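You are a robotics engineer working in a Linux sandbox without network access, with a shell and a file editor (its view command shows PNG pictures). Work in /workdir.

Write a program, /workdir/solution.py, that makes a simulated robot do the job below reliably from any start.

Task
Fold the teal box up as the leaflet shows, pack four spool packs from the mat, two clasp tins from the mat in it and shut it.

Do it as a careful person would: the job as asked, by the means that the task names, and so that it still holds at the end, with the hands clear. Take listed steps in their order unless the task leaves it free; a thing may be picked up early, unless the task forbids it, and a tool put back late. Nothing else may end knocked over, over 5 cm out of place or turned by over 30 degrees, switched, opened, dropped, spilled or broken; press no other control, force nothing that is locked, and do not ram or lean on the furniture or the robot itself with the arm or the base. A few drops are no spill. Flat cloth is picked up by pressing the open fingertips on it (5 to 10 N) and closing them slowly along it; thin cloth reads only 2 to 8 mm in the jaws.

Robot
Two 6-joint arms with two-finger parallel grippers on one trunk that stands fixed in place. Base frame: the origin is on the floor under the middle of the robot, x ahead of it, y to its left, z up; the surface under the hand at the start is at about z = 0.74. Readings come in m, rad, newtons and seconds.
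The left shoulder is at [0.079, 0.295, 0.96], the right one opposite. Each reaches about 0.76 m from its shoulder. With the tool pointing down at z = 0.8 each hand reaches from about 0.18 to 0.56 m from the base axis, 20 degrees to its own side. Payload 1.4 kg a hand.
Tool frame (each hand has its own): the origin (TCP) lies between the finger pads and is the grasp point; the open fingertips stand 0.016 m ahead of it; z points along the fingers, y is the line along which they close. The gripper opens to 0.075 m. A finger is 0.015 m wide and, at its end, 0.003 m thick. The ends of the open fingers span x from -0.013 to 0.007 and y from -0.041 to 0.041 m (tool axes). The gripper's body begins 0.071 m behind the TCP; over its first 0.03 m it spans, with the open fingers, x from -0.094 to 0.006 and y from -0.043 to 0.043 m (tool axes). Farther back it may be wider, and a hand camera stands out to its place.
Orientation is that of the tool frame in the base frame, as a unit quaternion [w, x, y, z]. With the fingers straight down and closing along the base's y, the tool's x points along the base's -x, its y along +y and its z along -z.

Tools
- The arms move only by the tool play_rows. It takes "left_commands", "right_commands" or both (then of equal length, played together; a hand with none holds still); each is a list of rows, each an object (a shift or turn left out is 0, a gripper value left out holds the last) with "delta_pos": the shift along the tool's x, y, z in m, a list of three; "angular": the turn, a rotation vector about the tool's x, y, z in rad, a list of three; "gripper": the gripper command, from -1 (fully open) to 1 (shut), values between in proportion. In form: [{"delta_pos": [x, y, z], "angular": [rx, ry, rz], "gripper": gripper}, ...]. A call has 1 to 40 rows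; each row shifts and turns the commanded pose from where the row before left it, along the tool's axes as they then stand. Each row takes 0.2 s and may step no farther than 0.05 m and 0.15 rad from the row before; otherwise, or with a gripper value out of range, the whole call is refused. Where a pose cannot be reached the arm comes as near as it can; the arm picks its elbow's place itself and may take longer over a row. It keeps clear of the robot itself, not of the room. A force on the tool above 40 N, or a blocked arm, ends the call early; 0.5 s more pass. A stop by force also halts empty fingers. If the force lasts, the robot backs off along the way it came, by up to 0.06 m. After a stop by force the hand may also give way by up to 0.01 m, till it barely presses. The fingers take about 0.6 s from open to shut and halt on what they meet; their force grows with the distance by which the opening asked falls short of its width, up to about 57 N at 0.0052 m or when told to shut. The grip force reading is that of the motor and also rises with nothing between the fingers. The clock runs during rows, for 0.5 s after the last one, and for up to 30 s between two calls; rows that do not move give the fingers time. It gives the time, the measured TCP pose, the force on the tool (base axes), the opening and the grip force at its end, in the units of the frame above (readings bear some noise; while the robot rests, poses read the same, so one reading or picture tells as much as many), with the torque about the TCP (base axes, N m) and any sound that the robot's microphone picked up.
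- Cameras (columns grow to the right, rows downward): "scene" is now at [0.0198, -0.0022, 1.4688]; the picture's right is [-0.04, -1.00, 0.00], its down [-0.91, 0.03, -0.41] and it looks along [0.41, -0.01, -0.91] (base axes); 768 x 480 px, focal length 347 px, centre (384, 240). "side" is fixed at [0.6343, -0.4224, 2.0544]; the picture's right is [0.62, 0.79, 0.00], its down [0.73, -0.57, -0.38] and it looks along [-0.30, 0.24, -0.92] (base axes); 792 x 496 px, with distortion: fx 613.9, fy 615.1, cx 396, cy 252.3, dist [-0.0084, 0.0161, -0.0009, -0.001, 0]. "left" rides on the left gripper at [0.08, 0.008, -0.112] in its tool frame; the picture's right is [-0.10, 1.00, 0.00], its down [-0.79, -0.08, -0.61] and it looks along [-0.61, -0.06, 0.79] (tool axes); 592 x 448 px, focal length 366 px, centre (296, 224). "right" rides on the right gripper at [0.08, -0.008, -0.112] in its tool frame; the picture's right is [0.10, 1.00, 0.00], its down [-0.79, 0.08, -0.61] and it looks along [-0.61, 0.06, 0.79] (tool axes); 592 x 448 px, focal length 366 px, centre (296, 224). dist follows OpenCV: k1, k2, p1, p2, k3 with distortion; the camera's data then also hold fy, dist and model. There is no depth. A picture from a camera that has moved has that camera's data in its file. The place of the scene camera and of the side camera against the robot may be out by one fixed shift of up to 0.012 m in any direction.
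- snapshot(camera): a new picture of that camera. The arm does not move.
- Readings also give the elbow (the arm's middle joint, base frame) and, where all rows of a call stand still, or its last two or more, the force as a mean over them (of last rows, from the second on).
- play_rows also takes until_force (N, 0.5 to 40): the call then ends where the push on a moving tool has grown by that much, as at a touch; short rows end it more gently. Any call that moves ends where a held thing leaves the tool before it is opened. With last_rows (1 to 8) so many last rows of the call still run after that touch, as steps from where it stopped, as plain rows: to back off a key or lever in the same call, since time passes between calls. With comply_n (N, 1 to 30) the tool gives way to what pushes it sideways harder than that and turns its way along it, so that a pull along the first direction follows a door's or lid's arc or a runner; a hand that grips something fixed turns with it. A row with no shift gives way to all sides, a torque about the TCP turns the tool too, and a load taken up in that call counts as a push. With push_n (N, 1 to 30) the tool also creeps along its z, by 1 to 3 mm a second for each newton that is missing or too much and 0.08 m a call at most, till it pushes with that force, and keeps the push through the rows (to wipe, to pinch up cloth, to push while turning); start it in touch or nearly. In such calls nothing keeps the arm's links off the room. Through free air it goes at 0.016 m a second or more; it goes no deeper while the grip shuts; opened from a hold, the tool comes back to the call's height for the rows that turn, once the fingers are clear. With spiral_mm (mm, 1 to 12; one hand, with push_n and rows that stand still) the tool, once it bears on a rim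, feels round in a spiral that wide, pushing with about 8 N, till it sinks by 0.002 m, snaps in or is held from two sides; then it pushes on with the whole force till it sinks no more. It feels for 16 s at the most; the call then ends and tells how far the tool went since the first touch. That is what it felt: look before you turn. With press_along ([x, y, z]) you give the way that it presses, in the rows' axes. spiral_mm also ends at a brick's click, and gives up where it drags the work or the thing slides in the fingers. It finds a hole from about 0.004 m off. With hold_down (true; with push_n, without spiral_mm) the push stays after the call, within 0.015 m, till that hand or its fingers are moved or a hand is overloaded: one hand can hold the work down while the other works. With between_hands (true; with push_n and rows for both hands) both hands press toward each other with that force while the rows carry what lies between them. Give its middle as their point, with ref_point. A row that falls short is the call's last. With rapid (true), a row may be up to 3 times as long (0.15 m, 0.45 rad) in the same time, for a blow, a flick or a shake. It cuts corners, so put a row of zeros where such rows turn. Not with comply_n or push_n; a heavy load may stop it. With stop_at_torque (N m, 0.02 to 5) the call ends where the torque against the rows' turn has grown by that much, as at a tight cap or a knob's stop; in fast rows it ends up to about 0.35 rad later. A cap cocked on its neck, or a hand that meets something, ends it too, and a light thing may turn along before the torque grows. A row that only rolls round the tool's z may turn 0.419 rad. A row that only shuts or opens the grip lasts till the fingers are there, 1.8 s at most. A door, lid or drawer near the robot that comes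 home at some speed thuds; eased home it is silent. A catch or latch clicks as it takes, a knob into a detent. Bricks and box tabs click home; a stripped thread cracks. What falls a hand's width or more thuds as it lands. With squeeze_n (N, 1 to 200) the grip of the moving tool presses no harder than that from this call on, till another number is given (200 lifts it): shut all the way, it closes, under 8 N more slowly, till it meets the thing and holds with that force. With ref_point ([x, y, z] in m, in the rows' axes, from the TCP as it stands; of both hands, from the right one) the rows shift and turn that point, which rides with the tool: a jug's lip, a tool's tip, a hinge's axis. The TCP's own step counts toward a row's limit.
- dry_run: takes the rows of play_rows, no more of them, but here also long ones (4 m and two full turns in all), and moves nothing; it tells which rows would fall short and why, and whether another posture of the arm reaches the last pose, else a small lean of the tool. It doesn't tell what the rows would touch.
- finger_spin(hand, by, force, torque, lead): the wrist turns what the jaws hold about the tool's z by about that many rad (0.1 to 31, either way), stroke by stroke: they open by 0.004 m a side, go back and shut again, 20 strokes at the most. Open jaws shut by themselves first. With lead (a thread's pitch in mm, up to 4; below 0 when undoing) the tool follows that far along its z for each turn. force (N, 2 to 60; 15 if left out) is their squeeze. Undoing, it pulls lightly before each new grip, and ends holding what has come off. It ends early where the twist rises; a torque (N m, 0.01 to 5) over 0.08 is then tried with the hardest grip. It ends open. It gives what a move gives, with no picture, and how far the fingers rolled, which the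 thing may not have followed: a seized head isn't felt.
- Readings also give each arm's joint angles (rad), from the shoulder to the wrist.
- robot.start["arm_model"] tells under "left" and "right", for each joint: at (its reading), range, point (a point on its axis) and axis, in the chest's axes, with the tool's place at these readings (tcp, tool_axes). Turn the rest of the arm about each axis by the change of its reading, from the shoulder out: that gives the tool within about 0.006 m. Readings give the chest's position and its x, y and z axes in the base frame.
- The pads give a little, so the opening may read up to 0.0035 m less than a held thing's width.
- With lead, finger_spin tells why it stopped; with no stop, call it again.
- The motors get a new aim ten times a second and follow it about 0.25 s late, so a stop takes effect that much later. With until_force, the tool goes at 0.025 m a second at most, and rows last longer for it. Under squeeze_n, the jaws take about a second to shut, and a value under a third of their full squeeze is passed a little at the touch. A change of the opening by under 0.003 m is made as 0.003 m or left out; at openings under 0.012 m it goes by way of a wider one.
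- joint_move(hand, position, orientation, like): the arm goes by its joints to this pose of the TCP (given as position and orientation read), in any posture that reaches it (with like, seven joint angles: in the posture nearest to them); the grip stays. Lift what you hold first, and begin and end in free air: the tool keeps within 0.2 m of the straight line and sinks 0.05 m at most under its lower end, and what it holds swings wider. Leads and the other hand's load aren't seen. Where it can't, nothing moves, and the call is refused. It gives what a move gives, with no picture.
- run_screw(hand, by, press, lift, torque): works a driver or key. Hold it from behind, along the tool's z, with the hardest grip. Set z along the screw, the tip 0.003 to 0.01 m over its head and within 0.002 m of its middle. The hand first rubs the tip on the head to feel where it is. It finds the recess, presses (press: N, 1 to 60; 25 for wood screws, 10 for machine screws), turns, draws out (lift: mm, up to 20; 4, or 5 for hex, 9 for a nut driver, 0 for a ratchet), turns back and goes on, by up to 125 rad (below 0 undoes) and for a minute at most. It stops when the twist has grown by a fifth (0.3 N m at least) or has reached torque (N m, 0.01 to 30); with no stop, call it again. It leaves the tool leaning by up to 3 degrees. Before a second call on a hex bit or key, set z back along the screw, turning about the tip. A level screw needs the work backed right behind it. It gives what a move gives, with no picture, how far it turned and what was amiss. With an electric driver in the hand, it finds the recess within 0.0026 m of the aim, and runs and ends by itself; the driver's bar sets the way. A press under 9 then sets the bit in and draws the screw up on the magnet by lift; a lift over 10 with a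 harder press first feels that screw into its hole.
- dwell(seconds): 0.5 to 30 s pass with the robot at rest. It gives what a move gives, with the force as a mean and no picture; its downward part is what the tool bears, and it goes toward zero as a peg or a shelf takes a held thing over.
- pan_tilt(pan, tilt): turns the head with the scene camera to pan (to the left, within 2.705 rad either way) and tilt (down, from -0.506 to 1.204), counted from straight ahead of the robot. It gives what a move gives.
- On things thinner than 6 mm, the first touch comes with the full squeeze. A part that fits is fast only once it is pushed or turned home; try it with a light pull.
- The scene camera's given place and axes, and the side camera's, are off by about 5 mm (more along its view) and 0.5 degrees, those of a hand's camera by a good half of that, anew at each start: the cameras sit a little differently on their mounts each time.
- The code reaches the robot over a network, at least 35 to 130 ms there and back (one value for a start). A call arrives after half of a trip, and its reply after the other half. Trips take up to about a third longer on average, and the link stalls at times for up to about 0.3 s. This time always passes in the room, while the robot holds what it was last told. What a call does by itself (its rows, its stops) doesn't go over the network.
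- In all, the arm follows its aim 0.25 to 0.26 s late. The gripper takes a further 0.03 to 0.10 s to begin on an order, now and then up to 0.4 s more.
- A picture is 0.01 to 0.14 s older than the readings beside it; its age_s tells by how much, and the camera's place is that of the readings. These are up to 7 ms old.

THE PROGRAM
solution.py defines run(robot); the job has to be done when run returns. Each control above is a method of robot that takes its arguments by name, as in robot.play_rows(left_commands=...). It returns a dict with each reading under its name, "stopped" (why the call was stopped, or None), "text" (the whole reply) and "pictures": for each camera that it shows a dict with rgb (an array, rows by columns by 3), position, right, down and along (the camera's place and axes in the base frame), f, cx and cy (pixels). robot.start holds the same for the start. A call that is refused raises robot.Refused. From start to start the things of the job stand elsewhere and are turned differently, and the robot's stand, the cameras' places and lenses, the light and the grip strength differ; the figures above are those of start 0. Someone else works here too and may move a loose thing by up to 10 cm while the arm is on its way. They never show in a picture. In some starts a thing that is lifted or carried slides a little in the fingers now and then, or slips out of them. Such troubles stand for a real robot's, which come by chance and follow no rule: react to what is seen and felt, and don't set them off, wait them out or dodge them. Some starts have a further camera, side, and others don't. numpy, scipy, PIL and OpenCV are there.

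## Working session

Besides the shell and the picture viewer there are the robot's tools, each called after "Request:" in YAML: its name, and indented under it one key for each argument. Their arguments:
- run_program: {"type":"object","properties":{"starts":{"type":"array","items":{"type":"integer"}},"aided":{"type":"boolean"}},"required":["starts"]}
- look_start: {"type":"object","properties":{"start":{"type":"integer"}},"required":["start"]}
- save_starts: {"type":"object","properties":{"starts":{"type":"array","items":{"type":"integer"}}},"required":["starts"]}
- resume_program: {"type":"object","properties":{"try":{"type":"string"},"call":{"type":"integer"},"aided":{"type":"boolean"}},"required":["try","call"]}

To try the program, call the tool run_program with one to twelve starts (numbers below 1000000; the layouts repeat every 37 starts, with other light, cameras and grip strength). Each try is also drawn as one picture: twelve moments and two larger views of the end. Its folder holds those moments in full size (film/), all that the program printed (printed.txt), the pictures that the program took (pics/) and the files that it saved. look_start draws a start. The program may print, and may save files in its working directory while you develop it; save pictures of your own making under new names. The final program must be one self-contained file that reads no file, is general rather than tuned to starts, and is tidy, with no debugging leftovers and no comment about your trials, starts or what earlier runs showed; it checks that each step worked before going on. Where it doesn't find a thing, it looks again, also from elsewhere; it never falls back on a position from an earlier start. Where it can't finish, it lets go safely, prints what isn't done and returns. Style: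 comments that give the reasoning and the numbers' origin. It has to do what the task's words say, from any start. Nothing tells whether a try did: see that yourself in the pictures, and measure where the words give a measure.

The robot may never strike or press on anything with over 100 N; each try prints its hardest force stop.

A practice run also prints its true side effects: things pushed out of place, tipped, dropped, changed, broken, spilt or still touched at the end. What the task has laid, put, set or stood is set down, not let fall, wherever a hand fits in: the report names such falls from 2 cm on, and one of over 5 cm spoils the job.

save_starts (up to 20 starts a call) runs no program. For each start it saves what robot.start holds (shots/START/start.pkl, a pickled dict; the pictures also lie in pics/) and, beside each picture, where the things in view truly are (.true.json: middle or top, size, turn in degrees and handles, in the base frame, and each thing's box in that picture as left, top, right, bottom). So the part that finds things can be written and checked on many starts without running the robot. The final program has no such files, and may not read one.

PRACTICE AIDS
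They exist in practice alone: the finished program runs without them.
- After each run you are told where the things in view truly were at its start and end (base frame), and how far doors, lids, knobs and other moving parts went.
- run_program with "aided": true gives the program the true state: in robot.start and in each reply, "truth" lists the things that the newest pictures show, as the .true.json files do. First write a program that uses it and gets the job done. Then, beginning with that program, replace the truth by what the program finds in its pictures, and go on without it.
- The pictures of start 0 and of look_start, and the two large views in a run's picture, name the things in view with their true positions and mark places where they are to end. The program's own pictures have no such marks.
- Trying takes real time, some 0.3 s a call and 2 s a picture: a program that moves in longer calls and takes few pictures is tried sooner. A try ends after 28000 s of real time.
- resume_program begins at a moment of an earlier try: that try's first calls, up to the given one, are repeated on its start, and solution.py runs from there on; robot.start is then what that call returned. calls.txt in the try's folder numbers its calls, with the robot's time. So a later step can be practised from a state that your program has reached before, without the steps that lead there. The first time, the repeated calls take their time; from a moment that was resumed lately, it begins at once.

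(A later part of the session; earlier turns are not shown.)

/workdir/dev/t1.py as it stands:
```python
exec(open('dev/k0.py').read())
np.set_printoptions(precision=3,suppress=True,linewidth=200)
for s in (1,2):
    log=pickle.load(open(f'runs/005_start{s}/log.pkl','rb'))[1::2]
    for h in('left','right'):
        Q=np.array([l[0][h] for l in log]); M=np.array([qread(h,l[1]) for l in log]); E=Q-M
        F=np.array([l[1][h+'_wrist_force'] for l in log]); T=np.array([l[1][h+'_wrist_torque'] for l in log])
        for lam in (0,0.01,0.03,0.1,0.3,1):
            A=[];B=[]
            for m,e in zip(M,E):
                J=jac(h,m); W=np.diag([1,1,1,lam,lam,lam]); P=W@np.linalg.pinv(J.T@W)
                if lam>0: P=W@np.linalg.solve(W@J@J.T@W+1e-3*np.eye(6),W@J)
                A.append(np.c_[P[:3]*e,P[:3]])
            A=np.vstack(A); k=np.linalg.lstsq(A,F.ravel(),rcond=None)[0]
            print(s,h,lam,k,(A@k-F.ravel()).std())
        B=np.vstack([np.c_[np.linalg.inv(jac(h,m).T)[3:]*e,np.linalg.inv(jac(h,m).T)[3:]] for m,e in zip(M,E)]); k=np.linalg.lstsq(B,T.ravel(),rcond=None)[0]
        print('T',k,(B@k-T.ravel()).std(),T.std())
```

```bash
cd /workdir; head -c 29000 src/p7*
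```

```text
# -------------------------------------------------------------------- strokes

PAD = 0.003  # the fingertips stand this much farther apart than the opening reads
OPEN = WIDE + PAD
AXLE = np.array([0, BOARD / 2])
SINK = -0.004  # aiming this far into what is touched covers the error of the hand's height
GENTLY = 0.004  # m a row at touch-down; faster, the knock reads near the 40 N stop
# A crease yields at about 0.2 N m, a fresh one at half as much again. Held for 5 s, it then
# rests at 0.59 of the angle it was bent to: a right angle takes 152 degrees.
HOLD = 25  # rows


class Crease:
    """A hinge line on the table and how a hand stands to it, with its jaws closing across the line.

    Points and forces in the plane across it are (outward, up). A tilt lifts the outer finger.
    """

    def __init__(self, place, outward, length, way):
        self.origin, self.outward, self.length = np.r_[place, 0], np.r_[outward, 0], length
        self.axis, self.flip = cross(self.outward, UP), way.flip
        self.R = upright(self.axis * way.flip, way.lean)

    def space(self, vector):
        return self.outward * vector[0] + UP * vector[1]

    def jaws(self, inner, outer, on_inner=(0, 0), on_outer=(0, 0), shut=None):
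        """Both fingertips and the force that each is to give; shut: a span to ask for instead of theirs."""
        across, a, b = np.subtract(outer, inner), self.space(on_inner), self.space(on_outer)
        gap = max(0, (np.hypot(*across) if shut is None else shut) - PAD)
        return Aim(self.origin + self.space(inner + across / 2), turn(self.axis, bearing(across)) @ self.R, gap,
                   wrench(a + b, cross(self.space(across / 2), b - a)))

    def finger(self, outer, tilt, force=(0, 0), span=PAD):
        """Only the outer fingertip works."""
        return self.jaws(outer - span * ray(tilt), outer, on_outer=force)

    def pinch(self, depth, tilt, span, height=SINK, press=0, pull=0, share=1, shut=None):
        """The inner fingertip presses on the card, depth inside the hinge."""
        inner, force = np.array([-depth, BOARD + height + 0.002 * max(0, ray(tilt)[1])]), np.array([-pull, -press])
        return self.jaws(inner, inner + span * ray(tilt), force * (1 + share) / 2, force * (1 - share) / 2, shut)

    def astride(self, tilt, radius, span=PAD, press=0):
        """The panel lies between the fingers and along them, their tips at a radius from the hinge."""
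        along, half = ray(90 + tilt), ray(tilt) * span / 2
        middle, force = AXLE + radius * along, -press * (along + (0, 1)) / 4
        return self.jaws(middle - half, middle + half, force, force)

    def tips(self, hand):
        """Where the inner and the outer fingertip are."""
        p, R, gap, _ = hand.pose()
        half = -self.flip * R[:, 1] * (gap + PAD) / 2
        return [np.array([(tip - self.origin) @ self.outward, tip[2]]) for tip in (p - half, p + half)]

    def measure(self, hand):
        """Depth, tilt and span, as pinch takes them."""
        inner, outer = self.tips(hand)
        return -inner[0], bearing(outer - inner), np.hypot(*(outer - inner))


def land(hand, crease, depth, span, press, over=0):
    """Set the inner fingertip on the card and the outer one on the table; gives depth and tilt."""
    tilt = -np.degrees(BOARD / span)
    hand.come(crease.pinch(depth, tilt, span, 0.035 + over))
    hand.go([crease.pinch(depth, tilt, span, 0.008)], speed=0.01)
    depth -= crease.measure(hand)[0] - depth  # friction leaves the tips some mm off; now that can be read
    hand.go([crease.pinch(depth, tilt, span), crease.pinch(depth, tilt, span, press=press, share=0.3)], speed=GENTLY)
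    return crease.measure(hand)[0], tilt


def let_go(hand, crease, press):
    depth, tilt, span = crease.measure(hand)
    depth = max(depth, 0)
    hand.relax()
    hand.go([crease.pinch(depth, tilt * 0.8, min(OPEN, span + 0.025), press=press / 3),
             crease.pinch(depth + 0.004, tilt / 2, OPEN, 0.004), crease.pinch(depth + 0.008, 0, OPEN, 0.012),
             crease.pinch(depth + 0.008, 0, OPEN, 0.06)], closing=0.012, turning=0.14, squeeze_n=200)


def prise(hand, crease, span, press, squeeze, pull, shut_by, top):
    """Lift a flat panel by friction on its cut edge, while the inner fingertip keeps the card down."""
    depth, tilt = land(hand, crease, span - crease.length - 0.0065, span, press)
    shut = depth + crease.length - shut_by
    hand.go([crease.pinch(depth, tilt, span, press=press, pull=pull, share=0.3, shut=shut)] * 3,
            closing=0.005, squeeze_n=squeeze)
    depth, _, span = crease.measure(hand)
    hand.go([crease.pinch(depth, t, span, press=press, pull=pull, shut=shut) for t in np.arange(tilt + 1, top, 1.3)],
            closing=1, squeeze_n=squeeze)


def crack(hand, crease):
    """Take a fresh crease over its peak; the long pinch bears more before the edge slips."""
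    prise(hand, crease, min(OPEN, crease.length + 0.03), press=19, squeeze=14, pull=4, shut_by=0.012, top=15)
    let_go(hand, crease, 19)


def lift(hand, crease, angle, top=42):
    """With the inner fingertip in the crease itself, the panel turns with the hand like a gripped bar."""
    rise = crease.length * ray(max(angle, 5))
    # The squeeze is only as hard as the inner fingertip's friction bears, till the panel rises against it.
    press, squeeze = (19, 14) if angle < 4 else (15, 12)
    depth, tilt = land(hand, crease, 0.01, crease.length + 0.017, press, rise[1])
    grip = {'pull': 3.5, 'shut': rise[0] - 0.005}
    hand.go([crease.pinch(depth, tilt, crease.length + 0.017, press=press, share=0.6, **grip)] * 3,
            closing=0.0045, squeeze_n=squeeze)
    depth, _, span = crease.measure(hand)
    aims = [crease.pinch(depth, t, span, press=np.interp(t, (12, 36), (press, 11)), **grip)
            for t in np.linspace(tilt, top, 20)[1:]]
    hand.go(aims + aims[-1:] * 8, closing=1, squeeze_n=squeeze)
    let_go(hand, crease, 11)


def overbend(hand, crease, radius, top):
    """Holding the upright panel by its faces, lay it over inward and come back."""
    aims = [crease.astride(t, radius, press=5) for t in np.linspace(0, top, 14)]
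    hand.go(aims + aims[-1:] * HOLD, turning=0.11)
    hand.go([crease.astride(top / 2, radius, press=2), crease.astride(0, radius + 0.002),
             crease.astride(0, radius + 0.004, 0.043), crease.astride(0, crease.length + 0.025, 0.043)],
            speed=0.02, turning=0.12, closing=0.012)


def erect(hand, crease, angle, top):
    """Shut the jaws round a slanting panel while rising: its edge rides up the outer finger."""
    out, up = crease.length * ray(angle)
    overlap, span = min(0.026, up - 0.001), out + 0.02
    height = up - 0.001 - overlap
    hand.come(crease.pinch(0.008, -2, span, 0.03 + up))
    hand.go([crease.pinch(0.008, -2, span, height + 0.008)], speed=0.01)
    depth = 0.016 - crease.measure(hand)[0]
    hand.go([crease.pinch(depth, -2, span, height - 0.001, press=0 if height > 0 else 3)], speed=0.003)
    aims = []
    for now in np.r_[np.arange(span - 0.004, 0.004, -0.0035), PAD]:
        edge = crease.length * ray(max(angle, bearing((now - PAD, overlap))))
        outer = min(edge[0] + BOARD / 2, (out + now) / 2 + 0.002)
        aims.append(crease.pinch(now - outer, -2, now, edge[1] - overlap - 0.007, press=4, share=0))
    hand.go(aims, closing=1, squeeze_n=200)
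    overbend(hand, crease, crease.length - overlap - 0.003, top)


def take_upright(hand, crease, radius, squeeze=200):
    hand.come(crease.astride(0, crease.length + 0.025, 0.048))
    hand.go([crease.astride(0, radius, 0.048), crease.astride(0, radius)], closing=0.012, squeeze_n=squeeze)


def outer_panel(name, state, tries):
    """The next step for a side wall, a wing or the flap."""
    angle, panel = state[name], PANELS[name]
    line = panel.hinge[:2], panel.outward[:2], {'wall': WALL, 'wing': WING, 'flap': FLAP}[name.split()[-1]]
    # The flap only has to lead into the box; it gets its last bend as the lid shuts.
    full = 22 if name == 'flap' else 61 + (2 * tries if angle > 60 else 0)

    def stroke(hand):
        crease, top = Crease(*line, hand.way), hand.way.spot
        if angle < 4 and tries % 2:
            crack(hand, crease)
        elif angle < 17:  # any flatter, and the jaws of erect jam on the edge
            lift(hand, crease, angle)
        elif angle < 58:
            erect(hand, crease, angle, top)
        else:
            take_upright(hand, crease, crease.length / 2)
            overbend(hand, crease, crease.length / 2, top)

    # Where no hand reaches the full bend, a part of it at least gives a wall to carry the box by.
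    tops = [(0, full), (0.5, 25)] if 17 <= angle < 58 and name.endswith('wall') else [(0, full)]
    leans = {0: 0, 15: 0.07, 30: 0.15, **({-12: 0.06} if angle < 17 else {43: 0.7})}  # and their costs
    ways = [Way(cost + leans[lean], flip, lean, top) for cost, top in tops for flip in (1, -1) for lean in leans]
    leaves = {name: angle + 16 if angle < 17 else 0.59 * (90 + full)}
    if angle >= 17:  # a side wall's ears meet the flat panels beside them and are bent back a little
        leaves.update({ear: -8 for ear in HINGED if PANELS[ear].parent == name})
    return Step(name, stroke, [ways], EITHER_HAND, leaves)


def pin_ways(spots, state):
    """Shut fingers that press on one of these spots, from any side that the box leaves free."""
    card, ways = cKDTree(box_points(state)), []
    for spot, heading, lean in product(spots, range(0, 360, 60), (12, 30)):
        aim = Aim(np.array(spot), upright(np.r_[ray(heading), 0], lean), 0)
        centres, radii = hand_in_space(aim)
        if (card.query(centres)[0] - radii)[centres[:, 2] > spot[2] + 0.015].min() > 0.006:
            ways.append(Way(lean / 600, spot=aim))
    return ways


def pin(hand, aim, press):
    hand.come(raised(aim, 0.08))
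    hand.go([raised(aim, 0.008)], speed=0.012)
    hand.go([raised(aim, SINK), raised(aim, SINK)._replace(push=wrench(-UP * press))], speed=GENTLY)


def unpin(hand):
    aim = hand.aim._replace(push=NO_PUSH)
    hand.go([aim, raised(aim, 0.08)], speed=0.02)


def fold_ear(name, state, tries):
    """Grip the ear by its faces and roll the wrist, while the other hand keeps the blank from turning."""
    end, which, _ = name.split()
    s, t = ENDS[end], 1 if which == 'front' else -1
    corner, wall, angle = np.array([s * SIDE_HINGE, t * EAR_HINGE, BOARD / 2]), state[end + ' wall'], state[name]
    top = 153 + (4 * tries if angle > 60 else 0)

    def stroke(hand, helper):
        flip, lean = hand.way.flip, hand.way.lean

        def on_ear(wall, angle, gap=0, height=0, torque=0):
            tilt = turn(Y * -s, wall)
            up, inward = tilt @ X * s, tilt @ UP
            along = Y * t * ray(angle)[0] + inward * ray(angle)[1]
            # The fingers widen toward the tool's -x; that side has to stay clear of the wall.
            p = corner + up * (0.029 + height) + along * (0.05 if flip > 0 else 0.043)
            R = np.array([along * flip, cross(-up, along * flip), -up]).T @ turn(Y, -lean)
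            return Aim(p, R, gap, wrench((0, 0, 0), cross(Y * t, inward) * torque))

        hand.come(on_ear(wall, angle, 0.04, 0.045))
        pin(helper, helper.way.spot, 11)
        hand.go([on_ear(wall, angle, 0.04)] + [on_ear(wall, angle)] * 2, closing=0.012, squeeze_n=200)
        aims = [on_ear(87, a, torque=0.25) for a in np.arange(top, angle, -6)[::-1]]
        hand.go(aims + aims[-1:] * HOLD, turning=0.12)
        hand.go([on_ear(87, a) for a in np.linspace(top, 90, 8)] + [on_ear(87, 90, 0.025), on_ear(87, 90, 0.025, 0.045)],
                turning=0.14, closing=0.012)
        unpin(helper)

    grips = [Way(0.02 * (flip < 0) + lean / 400, flip, lean) for flip in (1, -1) for lean in (0, 10, 20)]
    spots = [(x, y, BOARD) for x in (-0.055, 0.055) for y in (0.175, 0.12, -0.19, -0.27)
             if np.hypot(x - corner[0], y - corner[1]) > 0.095]
    return Step(name, stroke, [grips, pin_ways(spots, state)], EITHER_WAY_ROUND, {name: 0.59 * top})


# The front is a chain of three panels. Its strokes are made from outside by a hand that leans
# far out (LOW), so that its finger gets under the card and the edge slides along it.
LOW = -50
FRONT = TOP_HINGE - FRONT_HINGE
FRONT_WAYS = [Way(0, -1, 20), Way(0.1, -1, 8), Way(0.1, -1, 30)]
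RIGHT_AND_LEFT, LEFT_AND_RIGHT = [('right', 'left')], [('left', 'right')]


def crease_wall_top(state):
    """A fresh crease of the wall top would not yield later. One hand prises up the inner wall with
    its fingertip just behind that crease; the other gets under the edge and takes it further."""
    length = INNER_END - TOP_HINGE

    def stroke(hand, helper):
        own = Crease((-0.02, TOP_HINGE), (0, 1), length, hand.way)
        beside = Crease((0.052, TOP_HINGE), (0, 1), length, helper.way)

        def free(tip):
            return beside.finger(np.array(tip), LOW, span=0.04)

        def under(angle, share):
            tip = AXLE + length * ray(angle) + BOARD / 2 * ray(angle - 90) - 0.013 * ray(max(angle, 90 + LOW))
            return beside.finger(tip, LOW, share * 4.7 * ray(angle + 90), 0.04)

        helper.come(free((0.11, 0.07)))
        prise(hand, own, OPEN, press=17, squeeze=12, pull=3, shut_by=0.01, top=17)
        helper.go([free((0.078, 0.02))])
        helper.go([free((0.066, 0.007)), free((0.052, 0.007)), under(20, 0), under(23, 0.6)], speed=0.007)
        depth, _, span = own.measure(hand)
        hand.go([own.pinch(depth + 0.003, 17, span + 0.007, press=17, pull=1)], speed=0.008, closing=1, squeeze_n=200)
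        helper.go([under(*stage) for stage in np.linspace((26, 0.7), (56, 1.1), 10)] + [under(56, 1.1)] * 15)
        helper.go([under(45, 0.5), under(25, 0), free((0.075, 0.012)), free((0.11, 0.09))])
        depth = own.measure(hand)[0]
        hand.go([own.pinch(depth, 0, OPEN, 0.002), own.pinch(depth, 0, OPEN, 0.07)])

    return Step('wall top', stroke, [FRONT_WAYS, [Way(0, -1, 0), Way(0.1, -1, 15)]], RIGHT_AND_LEFT,
                {'front wall': state['front wall'], 'wall top': 28, 'inner wall': 0})


BRACE_WAYS = [Way(0, -1, 24), Way(0.05, -1, 33), Way(0.1, -1, 12)]


def brace(hand):
    """One fingertip pins the base, the other keeps the near wall from being pushed open."""
    crease = Crease((-SIDE_HINGE, -0.035), (-1, 0), WALL, hand.way)
    hand.come(crease.pinch(0.051, 0, OPEN, 0.085))
    hand.go([crease.pinch(0.051, 0, OPEN, 0.008)], speed=0.012)
    hand.go([crease.pinch(0.051, 3, OPEN), crease.pinch(0.051, 3, OPEN, press=16)], speed=GENTLY)
    depth = crease.measure(hand)[0]
    hand.go([crease.pinch(depth, 3, depth + PAD, press=16)])
    return crease


def unbrace(hand, crease):
    depth = crease.measure(hand)[0]
    clear = crease.pinch(depth, 0, OPEN, 0.004)
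    back = -clear.R[:, 2] * (1, 1, 0)
    hand.go([crease.pinch(depth, 0, OPEN, -0.002), clear, clear._replace(p=clear.p + UP * 0.07 + back * 0.03),
             clear._replace(p=clear.p + UP * 0.09 + back * 0.12)], closing=0.012)


def fold_front_over(state):
    """One finger sweeps the whole front up against the ears, and the wall top on over them."""
    start, length = max(0, state['front wall']), INNER_END - TOP_HINGE
    bent = state['wall top'] + state['inner wall']

    def tip(wall, top):
        # Till the front stands, an error of the force shows as one of the overlap; so that is ample at first.
        overlap = np.interp(wall + top, (130, 180), (0.021, 0.015))
        return (AXLE + FRONT * ray(wall) + length * ray(wall + top) + 0.004 * ray(wall + top - 90)
                - overlap * ray(max(wall + top, 90 + LOW)))

    def stroke(hand, helper):
        crease = Crease((-0.02, FRONT_HINGE), (0, 1), FRONT, hand.way)

        def pushing(point, force=(0, 0)):
            return crease.finger(point, LOW, force, 0.055)  # the other finger has to stay clear of the card's edge

        braced = brace(helper)
        first = np.array([tip(start, bent)[0], max(0.011, tip(start, bent)[1] - 0.008)])
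        hand.come(pushing(first + (0.07, 0.08)))
        hand.go([pushing(first + shift) for shift in ((0.05, 0.02), (0.035, 0), (0, 0))], speed=0.012)
        # Under the force that lifts the front wall, the wall top gives by some 22 degrees.
        stages = [(8, bent + 15, 2.6), *[(wall, bent + 22, force) for wall, force in ((22, 3.4), (42, 3), (65, 3), (86, 3))],
                  (89, max(62, bent + 22), 4.6), (89, 80, 5.5), (89, 97, 5.8), (89, 108, 6.3)]
        last, trim = (start, bent), np.zeros(2)
        for *angles, force in (stage for stage in stages if stage[0] > start):
            hand.go([pushing(tip(wall, top), force * ray(wall + top + 90) + trim)
                     for wall, top in np.linspace(last, angles, 5)[1:]])
            # The creases' forces are only roughly known; what is missing shows as a lag of the finger.
            last, trim = angles, np.clip(trim + 80 * (tip(*angles) - crease.tips(hand)[1]), -2, 2)
        hand.go([pushing(tip(*last), 6.3 * ray(sum(last) + 90) + trim)] * 15)
        hand.go([pushing(tip(88, 70), 3 * ray(250)), pushing(tip(70, 60), 2 * ray(220)),
                 pushing(tip(50, 52)), pushing(tip(50, 52) + (0.04, 0.04))])
        unbrace(helper, braced)

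    return Step('front wall', stroke, [FRONT_WAYS, BRACE_WAYS], LEFT_AND_RIGHT,
                {'front wall': 52, 'wall top': 56, 'inner wall': 5})


def squeeze_home(hand, crease):
    """The tabs scrape over the base to their slots, and both have to click."""
    for inner, tilt, push in (((-0.03, 0.018), -10, (5, -3)), ((-0.031, 0.012), -4, (4, -3))):
        outer = inner + ray(tilt) * (BOARD / 2 - inner[0]) / ray(tilt)[0]
        hand.go([crease.jaws(inner, outer, push, (-4, 0))], speed=0.006, closing=0.007)

    def astride(span, height, press=0):
        return crease.jaws((out - max(span, 0.01), height), (out, height), shut=span)._replace(push=wrench(-UP * press))

    out = crease.tips(hand)[1][0]
    for span in (0.024, 0.019, 0.015, 0.012):
        hand.go([astride(span, 0.011, 3)] * 3, squeeze_n=200)
    # The jaws' own friction would keep the tabs from dropping, so they push down while they squeeze:
    # hard and low to bring the tabs over the slots, then lightly from higher up to stroke them in.
    for squeeze, height in ((26, 0.016), (14, 0.03), (34, 0.016), (18, 0.03)):
        if hand.clicks() < 2:
            out = sum(crease.tips(hand))[0] / 2 + 0.005
            hand.go([astride(0.019, 0.012), astride(0.019, height)], squeeze_n=200)
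            hand.go([astride(PAD, height)] * 5 + [astride(PAD, height - 0.005, 16)] * 6, closing=1, squeeze_n=squeeze)
            hand.relax()
    # Wide open, lest an inner wall that did not catch hooks on the finger.
    aim = astride(0.01, 0.012)._replace(gap=0.065)
    hand.go([aim, raised(aim, 0.09)], squeeze_n=200)


def tuck_front(state):
    """The outer finger stands the front wall up, the inner one folds the inner wall down over the ears."""
    start = min(state['front wall'], 66)

    def tip(wall):
        return AXLE + FRONT * ray(wall) + BOARD / 2 * ray(wall - 90) - 0.012 * ray(max(wall, 90 + LOW))

    def stroke(hand, helper):
        crease = Crease((0, FRONT_HINGE), (0, 1), FRONT, hand.way)
        braced = brace(helper)
        first = np.maximum(tip(start) - (0, 0.008), 0.006)
        hand.come(crease.finger(first + (0.05, 0.08), LOW, span=OPEN))
        hand.go([crease.finger(first + shift, LOW, span=OPEN) for shift in ((0.04, 0.03), (0.025, 0), (0, 0))])
        trim = np.zeros(2)
        for walls in (np.linspace(start, 70, 4), np.linspace(70, 86, 4)):
            hand.go([crease.finger(tip(wall), LOW, 4.4 * ray(wall + 90) + trim, OPEN) for wall in walls[1:]])
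            trim = np.clip(trim + 150 * (tip(walls[-1]) - crease.tips(hand)[1]), -3, 3)
        lift_by = trim[1]
        # slope: of the inner wall, below level. Past 90 the front wall would lever the ears inward.
        for slope, wall, force in ((-30, 87, 0), (-15, 87, 1), (0, 88, 3), (15, 89, 6), (30, 90, 7), (45, 90, 7)):
            ridge = AXLE + FRONT * ray(wall) - (INNER_HINGE - TOP_HINGE) * ray(min(slope, 5))
            inner = ridge - np.interp(slope, (0, 56), (0.03, 0.034)) * ray(slope) + BOARD / 2 * ray(90 + slope)
            across, normal = ray(np.interp(slope, (-25, 0, 30, 60), (LOW, -36, -24, -12))), ray(wall - 90)
            outer = inner + across * ((AXLE - inner) @ normal + BOARD / 2) / (across @ normal)
            on_inner = force * ray(slope - 90)
            # The outer finger gives what is then missing of the front crease's 0.2 N m.
            on_outer = max(0, (0.2 - inner[0] * on_inner[1] + inner[1] * on_inner[0]) / max(0.03, outer[1]))
            on_outer = -on_outer * normal * np.interp(slope, (0, 55), (1, 0.7)) + (0, lift_by)
            hand.go([crease.jaws(inner, outer, on_inner, on_outer)], closing=0.007)
            lift_by = np.clip(lift_by + 150 * (outer - crease.tips(hand)[1])[1], -6, 3)
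        unbrace(helper, braced)
        squeeze_home(hand, crease)

    return Step('inner wall', stroke, [FRONT_WAYS, BRACE_WAYS], LEFT_AND_RIGHT, {'front wall': 90, **TUCKED})


def seat_front(state):
    """For an inner wall that is down but has not caught."""
    def stroke(hand):
        crease = Crease((0, FRONT_HINGE), (0, 1), FRONT, hand.way)
        hand.come(crease.jaws((-0.048, 0.085), (0.015, 0.085)))
        hand.go([crease.jaws((-0.048, 0.02), (0.015, 0.018))], speed=0.01)
        squeeze_home(hand, crease)

    ways = [Way(lean / 300, flip, lean) for flip in (1, -1) for lean in (10, 20)]
    return Step('tabs', stroke, [ways], EITHER_HAND, {'front wall': 90, **TUCKED})


def lid_end(wall, lid):
    """Where the lid ends, seen from the back wall's hinge."""
    return AXLE + (-FRONT_HINGE - LID_HINGE) * ray(wall) + LID * ray(wall + lid)


def raise_back_wall(state):
    """Lift the lid by its flap while the other hand pins the base: the back wall's crease bears the most."""
    def stroke(hand, helper):
        crease = Crease((-0.02, -FRONT_HINGE), (0, -1), FLAP, hand.way)

        def holding(wall, tilt, radius=0.022, span=PAD, share=1):
            middle, half = lid_end(wall, wall / 10) + radius * ray(90 + tilt), ray(tilt) * span / 2
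            return crease.jaws(middle - half, middle + half, *[share * 0.7 * ray(wall + 90)] * 2)

        start, tilt = state['back wall'], np.clip(state['flap'] - 90, -12, 10)
        hand.come(holding(start, tilt, 0.07, 0.05, 0))
        pin(helper, helper.way.spot, 11)
        hand.go([holding(start, tilt, span=0.05, share=0), holding(start, 0, share=0)], closing=0.012, squeeze_n=200)
        aims = [holding(wall, np.interp(wall, (35, 88), (10, 38))) for wall in np.linspace(start, 88, 23)]
        hand.go(aims + aims[-1:] * 15)
        hand.go([holding(75, 45), holding(62, 30, share=0.3), holding(52, 25, share=0),
                 holding(52, 25, span=0.043, share=0), holding(52, 25, 0.075, 0.043, 0)], closing=0.012)
        unpin(helper)

    spots = [(x, y, BOARD) for x in (-0.04, 0.04) for y in (0, 0.025)]
    grips = [Way(0, 1, 22), Way(0.05, 1, 10), Way(0.05, 1, 32)]
    return Step('back wall', stroke, [grips, pin_ways(spots, state)], RIGHT_AND_LEFT,
                {'back wall': 35, 'lid': 0, 'flap': state['flap']})


def slide(state, target):
    """Take the box to a pose by an upright side wall; a flat blank is dragged, and cannot be turned."""
    here, there = frame_of(state), Frame(*target)
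    walls = [s for end, s in ENDS.items() if state[end + ' wall'] > 58]

    def moved(aim, share):
        between = Frame(*(pose_of(state) + (target - pose_of(state)) * share))
        return here.inward(between.outward(aim))

    def carry(hand):
        s, y = hand.way.spot
        crease = Crease((s * SIDE_HINGE, y), (s, 0), WALL, hand.way)
        hand.come(crease.astride(0, 0.075, 0.04))
        hand.go([crease.astride(0, 0.032, 0.04), crease.astride(0, 0.032)], closing=0.01, squeeze_n=25)
        hand.go([moved(crease.astride(0, 0.032), share) for share in np.linspace(0.2, 1, 5)], speed=0.012, turning=0.05)
        hand.go([moved(crease.astride(0, radius, 0.034), 1) for radius in (0.032, 0.08)], closing=0.01, squeeze_n=200)

    def drag(hand):
        # The fingertips hold on card a little better than card holds on the table, and need that much push.
        aim, course = raised(hand.way.spot, SINK), here.R.T @ (there.origin - here.origin)
        push = wrench(12 * (0.5 * course / max(np.linalg.norm(course), 0.001) - UP))
        pin(hand, hand.way.spot, 12)
        hand.go([moved(aim, share)._replace(push=push) for share in (0, 0.5, 1, 1)], speed=0.008)
        unpin(hand)

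    leaves = dict(zip(('x', 'y', 'yaw'), target))
    if walls:
        ways = [Way(lean / 300 + abs(y), flip, lean, (s, y)) for s in walls for y in (0, -0.035, 0.035)
                for flip in (1, -1) for lean in (0, 22)]
        return Step('carry', carry, [ways], EITHER_HAND, leaves)
    spots = [(x, -0.06, BOARD) for x in (-0.04, 0.04)]
    return Step('drag', drag, [pin_ways(spots, state)], EITHER_HAND, leaves)


def shut_lid(state, packed):
    """One finger sweeps the lid over from behind and then backs the box. The other hand keeps the box
    from sliding till the lid leans over it, then leads the flap inside and presses the lid down."""
    start = state['back wall'] + state['lid']
    rest = min(packed, key=lambda item: (item.kind is not PACK, abs(item.y) > 0.03, item.x))

    def stroke(hand, helper):
        back = Crease((-0.01, -FRONT_HINGE), (0, -1), LID, hand.way)
        front = Crease((0, FRONT_HINGE), (0, 1), LID, helper.way)

        def behind(angle, force, off=0):
            """angle: of the lid, from where it lay flat. The back wall yields first, up to its stop."""
            wall, slope = min(90, angle - max(0, angle - 50) * 0.2), np.interp(angle, (35, 90, 150), (65, 68, 58))
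            along, short = max(angle, slope), np.interp(angle, (100, 155), (0.022, 0.06))
            tip = lid_end(wall, angle - wall) - short * ray(along) + (0.005 + off) * ray(along - 90)
            return back.finger(tip, slope - 90, force * ray(angle + 90))

        def backing(out, up, force=0):
            return back.finger(np.array([out, up]), -15, (-force, 0))

        def on_lid(slope, short, off=0):
            """slope: of the lid, above level."""
            return (-2 * FRONT_HINGE, WALL + 0.002) + (LID - short) * ray(slope) + (0.002 + off) * ray(slope + 90)

        def on_flap(slope, flap, radius, force, press=1, off=0):
            outer = on_lid(slope, 0, -0.002) + radius * ray(slope - flap) + (0.002 + off) * ray(slope - flap + 90)
            return front.jaws(on_lid(slope, 0.016, off), outer, press * ray(slope - 90), force * ray(slope - flap - 90))

        def pressing(slope, force):
            return front.jaws(on_lid(slope, 0.016), on_lid(slope, 0.016) + 0.05 * ray(-13), (0, -force))

        trim = np.zeros(3)

        def lead(aim, backed=None, gain=0.5):
            helper.go([aim._replace(p=aim.p + trim)], partner=None if backed is None else backing(0.006, 0.035, backed),
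                      speed=0.007, closing=0.006)
            trim[:] = np.clip(trim + gain * (aim.p - helper.pose().p), -0.012, 0.012)

        if start < 115:
            top = Crease((rest.x, rest.y + 0.008), (0, 1), LID, helper.way)
            pin(helper, top.finger(np.array([0, rest.foot + rest.kind.height]), -40), 9)
        hand.come(behind(start + 8, 0, 0.09))
        hand.go([behind(start, 0, 0.03), behind(start, 0)])
        hand.go([behind(angle, 1.5 if angle < 100 else 2.5) for angle in np.arange(130, start - 6, -5)[::-1]]
                or [hand.aim])
        if start < 115:
            aim = helper.aim._replace(push=NO_PUSH)
            helper.go([aim._replace(p=aim.p + shift) for shift in ((0, 0, 0), (0, 0.045, 0.035), (0, 0.15, 0.06))],
                      speed=0.02)
        hand.go([behind(angle, 2.5) for angle in (134, 138, 143)])
        near = on_flap(32, 68, 0.028, 0, 0, 0.012)
        helper.come(near._replace(p=near.p + (0, 0.03, 0.03)))
        lead(near)
        lead(on_flap(31, 70, 0.028, 0, 0.7))
        hand.go([Aim(hand.aim.p + (0, -0.02, 0.025), hand.aim.R), backing(0.03, 0.09), backing(0.02, 0.035),
                 backing(0.007, 0.035)])
        # The flap's edge clears the inner wall only from 98 degrees on; past 115 it would stay bent too far.
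        for slope, flap, radius, force in ((29, 85, 0.028, 1.5), (26, 100, 0.028, 3), (22, 108, 0.028, 4),
                                           (18, 108, 0.028, 4), (14, 106, 0.025, 4), (11, 102, 0.02, 3)):
            lead(on_flap(slope, flap, radius, force), 0.7 * force)
        lead(pressing(10, 1.5), 2)
        for slope, force in ((6, 2), (2, 3), (0, 5), (0, 8)):
            lead(pressing(slope, force), 3, 0.3)
        helper.go([helper.aim] * HOLD)
        aim = helper.aim._replace(push=NO_PUSH)
        helper.go([aim, raised(aim, 0.04)], speed=0.
```

```bash
cd /workdir; tail -c +29001 src/p7*; cat src/p8*
```

```text
004)
        hand.go([backing(0.03, 0.035), backing(0.04, 0.12)], speed=0.008)

    sweeps = [Way(0, 1, 22), Way(0.05, 1, 10), Way(0.05, 1, 32)]
    return Step('lid', stroke, [sweeps, [Way(0, -1, 13), Way(0.05, -1, 3), Way(0.05, -1, 25)]], RIGHT_AND_LEFT,
                {'back wall': 89, 'lid': 92, 'flap': 87})


# -------------------------------------------------------------------- packing

# Three rows on the base, from the back. The fingers fit beside each place, the wings and the flap pass
# outside them. The rows are close, so a pack is lowered a little ahead of its place and shoved back.
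PLACES = [Item(kind, x, y, 0, BOARD) for kind, y in ((PACK, -0.057), (PACK, -0.01), (TIN, 0.042)) for x in (0.04, -0.04)]
SHOVE = {PACK.name: 0.008, TIN.name: 0}
OVER_ITEMS, OVER_WALLS = 0.046, 0.069  # heights of a carried item's foot: 0.012 over what it passes
LEANS = (0, 8, 16, 24, 32, 40, 47)

# heading: where the hand's camera points. The lean is the same all the way, so the item stays level.
Stance = namedtuple('Stance', 'margin item heading')
Transfer = namedtuple('Transfer', 'score side lean start end')


def grip_on(item, heading, lean, gap, height=0):
    R = upright(np.r_[ray(heading), 0], lean)
    return Aim(np.array([item.x, item.y, TABLE + item.foot + 0.007 + height]) + R[:, 2] * (0.007, 0.007, 0), R, gap)


def loading():
    """Only ever planned, so that the box is slid to where one hand reaches all its places."""
    def stroke(hand):
        frame = Frame(0, 0, 0)
        for place in PLACES:
            hand.go([frame.inward(grip_on(place, 90 * hand.way.flip, hand.way.lean, 0.06, up)) for up in (0, 0.075)])

    ways = [Way(lean / 200, flip, lean) for flip in (1, -1) for lean in LEANS[:4]]
    return Step('packing', stroke, [ways], EITHER_HAND, {})


def ahead_of(bench, item):
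    """Where an item that is to lie here gets lowered."""
    if item.foot != BOARD:
        return item
    x, y = ray(bench.box['yaw'] + 90) * SHOVE[item.kind.name]
    return item._replace(x=item.x + x, y=item.y + y)


def carry_aims(bench, lean, start, end):
    """As low as may be, so that an item that slips does not fall far."""
    swing, goal, aims = (end.heading - start.heading + 180) % 360 - 180, ahead_of(bench, end.item), []
    for k in np.linspace(0, 1, 9):
        x, y = np.add(np.multiply(start.item[1:3], 1 - k), np.multiply(goal[1:3], k))
        height = OVER_WALLS if bench.from_base(np.array([x, y, TABLE])) < 0.08 else OVER_ITEMS
        aims.append(grip_on(goal._replace(x=x, y=y, foot=0), start.heading + swing * k, lean, 0, height))
    return aims


class Packer:
    """Finds out, for the table as it is now, how an item can get into the box."""

    def __init__(self, bench):
        self.bench = bench
        self.card = cKDTree(frame_of(bench.box).place(box_points(bench.box)))
        self.stowed = list(map(bench.on_table, bench.packed))

    def margin(self, side, aims, held):
        reach = joint_slack(self.bench.arms[side].rough(*map(np.array, list(zip(*aims))[:2]))).min() / 0.12
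        if reach <= 0:
            return reach
        centres, radii = (np.concatenate(part) for part in zip(*map(hand_in_space, aims)))
        # The fingers are meant to come close to the base and to the table; the rest of the hand is not.
        high = centres[:, 2] > TABLE + 0.022
        room = np.min([self.bench.room(centres, held), np.where(high, self.card.query(centres)[0], 1),
                       np.where(radii > 0.012, centres[:, 2] - TABLE - MAT, 1)]
                      + [from_item(item, centres) for item in self.stowed], axis=0)
        return min(reach, ((room - radii).min() + 0.002) / 0.008)

    def stances(self, side, lean, item, held):
        """The two best ways for a hand to stand to an item, or to the place where it is to lie."""
        free = item.kind is TIN and (item is held or item.foot != BOARD)
        gap, found = min(WIDE, item.kind.width + (0.02 if item is held else 0.008)), []
        for heading in item.yaw + (np.arange(0, 360, 20) if free else np.array([90, -90])):
            aims = [grip_on(item, heading, lean, gap, height) for height in (0, 0.075)]
            found.append(Stance(self.margin(side, aims, held), item, heading))
        return sorted((stance for stance in found if stance.margin > 0), key=lambda stance: -stance.margin)[:2]

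    def transfer(self, item, goals, held=None):
        """The best way to take an item to one of these places, or None."""
        failed = [(miss.side, miss.lean) for name, miss in self.bench.misses
                  if name == 'transfer' and distance(miss.start.item, item) < 0.01]
        options = [Transfer(worth(min(start.margin, end.margin)) - lean / 200 - 0.1 * failed.count((side, lean)),
                            side, lean, start, end)
                   for side, lean in product(SIDES, LEANS) for start in self.stances(side, lean, item, held or item)
                   for goal in goals for end in self.stances(side, lean, goal, held or item)]
        for option in sorted(options, key=lambda option: -option.score):
            aims = [aim._replace(gap=item.kind.width) for aim in carry_aims(self.bench, *option[2:])]
            if self.margin(option.side, aims, held or item) > 0.1:
                return option
        return None

    def places_for(self, item):
        """The free places in the hindmost row that is not full, if that row is for its kind."""
        free = [place for place in PLACES if all(distance(place, other) > 0.03 for other in self.bench.packed)]
        own = [place for place in free if place.kind is item.kind]
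        return [self.bench.on_table(place) for place in own if place.y == own[0].y]

    def stopover(self, item, least):
        """A transfer to a free spot from which one of the hands can take the item on into the box."""
        bench = self.bench
        spots = np.array([(x, y, TABLE) for x, y in product(np.arange(0.28, 0.6, 0.02), np.arange(-0.2, 0.26, 0.02))])
        low = spots + UP * 0.01
        clear = np.min([bench.room(low, item) - 0.055, self.card.query(low)[0] - 0.07, bench.from_base(spots) - 0.07,
                        spots[:, 0] - bench.edge - 0.04, abs(bench.from_mat(spots)) - 0.025], axis=0) > 0
        for x, y, _ in sorted(spots[clear], key=lambda spot: np.hypot(spot[0] - 0.25, spot[1]))[:24:3]:
            for yaw in (90, 60, 120)[:1 if item.kind is TIN else 3]:
                there = item._replace(x=x, y=y, yaw=yaw, foot=bench.foot_at(x, y))
                first = self.transfer(item, [there])
                second = first and self.transfer(there, self.places_for(item), item)
                if second and min(first.score, second.score) > least:
                    return first
        return None

    def next_transfer(self):
        """Packs before tins, as they lie behind them; the easiest first."""
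        for kind, _ in ORDER:
            items = sorted((item for item in self.bench.items if item.kind is kind), key=lambda item: item.x)
            direct = [option for item in items for option in [self.transfer(item, self.places_for(item))] if option]
            best = max(direct, key=lambda option: option.score, default=None)
            if best and best.score > 0.45:
                return best
            for item in items:
                option = self.stopover(item, best.score + 0.15 if best else -1)
                if option:
                    return option
            if best:
                return best
        return None


def move_item(bench, transfer, wary):
    _, side, lean, start, end = transfer
    arm, kind = bench.arms[side], start.item.kind

    def go(aims, **options):
        bench.rig.go({side: aims}, **options)

    def lower(item, heading, gap, **options):
        """Gives the item shifted by what the hand was found to be off, just above the others."""
        go([grip_on(item, heading, lean, gap, 0.036)], speed=0.01, **options)
        miss = 0.7 * (arm.pose().p - arm.goal.p)
        item = item._replace(x=item.x - miss[0], y=item.y - miss[1], foot=item.foot - miss[2])
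        go([grip_on(item, heading, lean, gap, height) for height in (0.03, 0)], speed=0.006, **options)
        return item

    def check_grip():
        if abs(arm.opening - kind.width + 0.001) > 0.006:
            raise Setback(f'the {kind.name} is not squarely in the jaws')

    def set_down(stance):
        ahead = ahead_of(bench, stance.item)
        item = lower(ahead, stance.heading, 0, carrying=True)
        item = item._replace(x=item.x + stance.item.x - ahead.x, y=item.y + stance.item.y - ahead.y)
        go([grip_on(item, stance.heading, lean, 0)], speed=0.004, carrying=True)
        arm.gap = arm.opening
        aim = grip_on(item, stance.heading, lean, min(WIDE, arm.opening + 0.009))
        go([aim] * 3 + [raised(aim, 0.075)], speed=0.012, squeeze_n=200)

    over = grip_on(start.item, start.heading, lean, WIDE, 0.04)
    bench.travel(side, arm.solve(over._replace(p=over.p - over.R[:, 2] * 0.04)), WIDE)
    bench.rig.sync(side)
    seen, contrast = pinpoint(bench.hand_view(arm, bench.picture(side), arm.links()), start.item, 0.016)
    if contrast < kind.least:
        if wary:
            raise Setback(f'the {kind.name} seems to have been moved')
        seen = start.item  # the head camera has just found it there again; it shows badly from this side
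    start = start._replace(item=seen, heading=start.heading + (seen.yaw - start.item.yaw) * (kind is PACK))
    go([grip_on(lower(seen, start.heading, min(WIDE, kind.width + 0.02)), start.heading, lean, 0)] * 4,
       closing=1, squeeze_n=20)
    check_grip()
    try:
        go(carry_aims(bench, lean, start, end), speed=0.018, carrying=True)
        check_grip()
        set_down(end)
    except Setback:
        if arm.opening > 0.02 and arm.gap == 0:  # still held: put it back rather than let it fall
            p, R = arm.pose()[:2]
            here = Stance(0, seen._replace(x=p[0], y=p[1]), bearing(R[:, 0]))
            go(carry_aims(bench, lean, here, start), speed=0.012, carrying=True)
            set_down(start)
        raise
```

```bash
cd /workdir; cat dev/w.py mk.sh /tmp/ed.py /tmp/t1.py dev/st.sh; ls; ls runs 2>/dev/null | tail -20
```

```text
# ---- development wrapper (never part of the final program)
import pickle,sys,time,glob,traceback,builtins
np.set_printoptions(precision=3,suppress=True,linewidth=250)
RESUME=None; STOP=None; FIRST=None; CAP=4200
LOGF=open('log.txt','a'); G={'n':0,'stage':0,'last':{},'t0':time.time(),'steps':[],'off':None,'known':{}}
def log(*a): builtins.print(*a,file=LOGF,flush=True)
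def print(*a): log('PRINT',*a); builtins.print(G['n'],*[str(x)[:110] for x in a])
AB={'far wall':'fW','near wall':'nW','far front ear':'ffe','near front ear':'nfe','far back ear':'fbe','near back ear':'nbe','front wall':'FW','wall top':'wt','inner wall':'iw','back wall':'BW','lid':'lid','flap':'fl','far wing':'fg','near wing':'ng'}
def truth():
    T={t['name'][9:]:t for t in G['last'].get('truth',[]) if t['name'].startswith('teal box')}; s={}
    for k,t in T.items():
        if k=='': s.update(x=t['centre'][0],y=t['centre'][1],yaw=t['yaw']%360-180,tilt=t.get('tilt',0))
        elif 'now' in t: s[k.replace('left side','far wall').replace('right side','near wall').replace('left','far').replace('right','near').replace('lid w','w').replace('lid f','f')]=t['now']
    for k,v in s.items(): G['known'][k]=v
    return {**{k:v for k,v in G['known'].items() if k in AB},**s}
def show(s):
    if not s: return ''
    return ('[%.0f %.0f %.0f%s] '%(s['x']*1e3,s['y']*1e3,s['yaw'],' T%d'%s['tilt'] if s.get('tilt') else '') if 'x' in s else '')+' '.join('%s=%.0f'%(a,s[k]) for k,a in AB.items() if abs(s.get(k,0))>1.5)
class Spy:
    def __init__(s,r): s.r=r; s.start=r.start; s.Refused=r.Refused; G['last']=r.start
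    def __getattr__(s,k):
        def f(**kw):
            G['n']+=1
            try: r=getattr(s.r,k)(**kw)
            except s.Refused as e: log(G['n'],'REFUSED',k,str(e)[:200]); raise
            G['last']={**G['last'],**r}; truth()
            if r.get('stopped') or r.get('heard'): log(G['n'],'   !',r.get('stopped'),r.get('heard'))
            return r
        return f
def wrap(cls,name):
    def deco(g):
        f=getattr(cls,name); setattr(cls,name,lambda *a,**k:g(f,*a,**k))
    return deco
@wrap(Rig,'play')
def _(f,rig,steps,**o):
    fr=sys._getframe(2); names=[]
    while fr and len(names)<2:
        if fr.f_code.co_name not in('<lambda>','_','go','swing','lead'): names.append('%s:%d'%(fr.f_code.co_name,fr.f_lineno))
        fr=fr.f_back
    try: f(rig,steps,**o)
    finally:
        b=G['bench']; out=[]; R=frame_of(b.box).R if b.box else np.eye(3)
        for side in steps:
            a=rig.arms[side]; p=a.pose().p; t=frame_of(b.box).local(p) if b.box else p
            lag=(np.linalg.norm(a.commanded[0]-a.reading[0])*1e3,np.linalg.norm(rotvec(a.commanded[1]@a.reading[1].T))*100)
            out.append(('lag%.0f/%.0f '%lag if lag[0]>60 or lag[1]>20 else '')+'%s(%s) e(%s) g%.1f/%.0f F(%s)'%(side[0].upper(),*(' '.join('%.0f'%x for x in v) for v in(t*1e3,(p-a.goal.p)@R*1e3)),a.opening*1e3,a.grip,' '.join('%.0f'%x for x in np.array(G['last'][side+'_wrist_force'])@R)))
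        log(G['n'],'%.0fs'%G['last'].get('clock',0),'<'.join(names),*out,show(truth()) if not names[0].startswith('travel') else '')
def save(b):
    d={k:v for k,v in b.__dict__.items() if k not in('robot','rig','arms','items','packed','mat','misses')}
    flat=lambda it:it and (it.kind.name,)+tuple(it[1:])
    arms={s:{k:(tuple(v) if isinstance(v,Aim) else v) for k,v in a.__dict__.items()} for s,a in b.arms.items()}
    pickle.dump((d,arms,b.rig.heard,[list(map(flat,l)) for l in(b.items,b.packed,[b.mat])],G['stage'],G['off']),open('state%d.pkl'%G['n'],'wb'))
def restore(b,file):
    d,arms,b.rig.heard,lists,G['stage'],G['off']=pickle.load(open(file,'rb')); b.__dict__.update(d); K={k.name:k for k in(PACK,TIN,DARK_MAT)}
    b.items,b.packed,(b.mat,)=[[it and Item(K[it[0]],*it[1:]) for it in l] for l in lists]
    for s,a in b.arms.items(): a.__dict__.update(arms[s]); a.goal=Aim(*a.goal)
@wrap(Bench,'look')
def _(f,b,expected=None):
    t0=time.time(); before=b.box; v=f(b,expected); T=truth(); d={}
    if 'x' in T:
        if G['off'] is None: G['off']={k:b.box[k]-T[k] for k in('x','y','yaw')}
        d={k:b.box[k]-T[k]-G['off'].get(k,0) for k in T if k in b.box}
    log(G['n'],'LOOK',show(b.box),'| err',show(d),'| items',len(b.items),len(b.packed),'ov %.2f'%v.overlap(b.box)[0],'%.0fs/%.0fs'%(time.time()-t0,time.time()-G['t0']))
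    if b.packed or G['stage']==7:
        log('   est',[(i.kind.name[0],round(i.x*1e3),round(i.y*1e3),round(i.yaw)) for i in b.items])
        if 'x' in T: log('   true',[(t['name'][0],*(round(float(x)*1e3) for x in frame_of(T).local(np.array([*t['centre'][:2],t['foot_top_z'][0]]))),round((t['yaw']-T['yaw']+90)%180-90),t.get('tilt')) for t in G['last']['truth'] if t['name'] in('spool pack','clasp tin')])
    pickle.dump((b.box,T,G['off'],dict(before=before,expected=expected,png=cv2.imencode('.png',v.rgb)[1],known=cv2.imencode('.png',v.known.astype(np.uint8))[1],f=v.f,centre=v.centre,place=v.place,axes=v.axes)),open('look%d.pkl'%G['n'],'wb')); save(b); return v
@wrap(Bench,'calibrate')
def _(f,b,arm):
    r=f(b,arm); log('CAL',arm.side,r,np.degrees(arm.errors[:6]).round(1),(arm.errors[6:9]*1e3).round(1)); return r
def perform(b,step,choice,wary,f=perform):
    if time.time()-G['t0']>CAP: raise GiveUp('time cap')
    log('STEP',step.name,'m=%.2f s=%.2f'%(choice.margin,choice.score),'/'.join('%s%+d,%d'%(c[0],w.flip,w.lean) for c,w in zip(choice.cast,choice.ways)),show(step.leaves))
    r=f(b,step,choice,wary); G['steps'].append(AB.get(step.name,step.name[0])+('%.0f'%b.box[step.name] if step.name in b.box else '')); return r
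def move_item(b,t,wary,f=move_item):
    if time.time()-G['t0']>CAP+300: raise GiveUp('time cap')
    log('ITEM',t.start.item.kind.name,t.side,t.lean,'s=%.2f'%t.score,np.array(t.start.item[1:]),t.start.heading,'->',np.array(t.end.item[1:]),t.end.heading); G['steps'].append('i'+t.side[0]); f(b,t,wary)
def run(robot):
    G['bench']=b=Bench(Spy(robot))
    if RESUME:
        key=(round(robot.start['clock'])); 
        for run_,n in RESUME:
            restore(b,glob.glob(f'/workdir/runs/{run_}*/state{n}.pkl')[0]); G['n']=n
    try:
        for G['stage'] in range(G['stage'] if FIRST is None else FIRST,len(STAGES) if STOP is None else STOP):
            log('STAGE',STAGES[G['stage']].__name__); STAGES[G['stage']](b)
        print('DONE')
    except (GiveUp,Setback,robot.Refused) as reason:
        b.back_off(); print(f'Not done: {reason}.')
    except Exception:
        log(traceback.format_exc()); builtins.print(traceback.format_exc()[-400:])
    log('STEPS',*G['steps']); builtins.print(*G['steps'],'|',show(b.box),'%.0fs'%(time.time()-G['t0']))
#!/bin/bash
# mk.sh ["python line"]: development build; mk.sh final: the program itself
cd /workdir
if [ "$1" = final ]; then cat src/p[0-9]*.py > solution.py; else { cat src/p[0-9]*.py dev/w.py; echo "$1"; } > solution.py; fi
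(cd /tmp && python3 -c "exec(compile(open('/workdir/solution.py').read(),'s','exec'))") && wc -l solution.py
def edit(p,*pairs):
    import glob
    p=glob.glob(f'/workdir/src/{p}*')[0] if '/' not in p else p
    s=open(p).read()
    for a,b in zip(pairs[::2],pairs[1::2]):
        assert s.count(a)==1,(p,s.count(a),a)
        s=s.replace(a,b)
    open(p,'w').write(s)
def between(p,a,b,new):
    import glob
    p=glob.glob(f'/workdir/src/{p}*')[0]
    s=open(p).read(); assert s.count(a)==1,(a,s.count(a)); i=s.index(a); j=s.index(b,i) if b else len(s)
    open(p,'w').write(s[:i]+new+s[j:])
import sys,re,glob
src=open('/workdir/dev/sim.py').read().split("if __name__")[0]; exec(src)
def load(run,n):
    b=Bench(Fake(0)); d,arms,b.rig.heard,lists,_,off=pickle.load(open(f'/workdir/runs/{run}/state{n}.pkl','rb')); b.__dict__.update(d); K={k.name:k for k in(PACK,TIN,DARK_MAT)}
    b.items,b.packed,(b.mat,)=[[it and Item(K[it[0]],*it[1:]) for it in l] for l in lists]
    for s,a in b.arms.items(): a.__dict__.update(arms[s]); a.goal=Aim(*a.goal)
    return b
def before(run,n): return max(k for k in (int(re.search(r'state(\d+)',f)[1]) for f in glob.glob(f'/workdir/runs/{run}/state*')) if k<n)
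#!/bin/bash
# st.sh run step nth [drop-regex]: the log of the nth step of that name
awk -v s="STEP $2" -v k=$3 'index($0,"STEP ")==1||index($0,"ITEM ")==1{on=0} index($0,s)==1{n++; if(n==k)on=1} on' /workdir/runs/$1/log.txt | grep -v -E "^[0-9]+ [0-9]+s travel" | sed -E "s/^([0-9]+) [0-9]+s ([a-z_]+):[0-9]+<[a-zA-Z_<>]+:[0-9]+/\1 \2/; s/ stroke//; s/\| items.*//; s/ (${4:-fW|nW|ffe|nfe|fbe|nbe})=[0-9-]+//g" | cut -c1-${W:-150}
dev
mk.sh
pics
runs
shots
solution.py
src
start0
view
101_start0
102_start0
102_start13
102_start4
102_start9
103_start0
104_start0
105_start4
106_start0
106_start13
106_start40
106_start41
106_start43
106_start44
106_start57
106_start59
106_start63
106_start66
106_start68
106_start9
```

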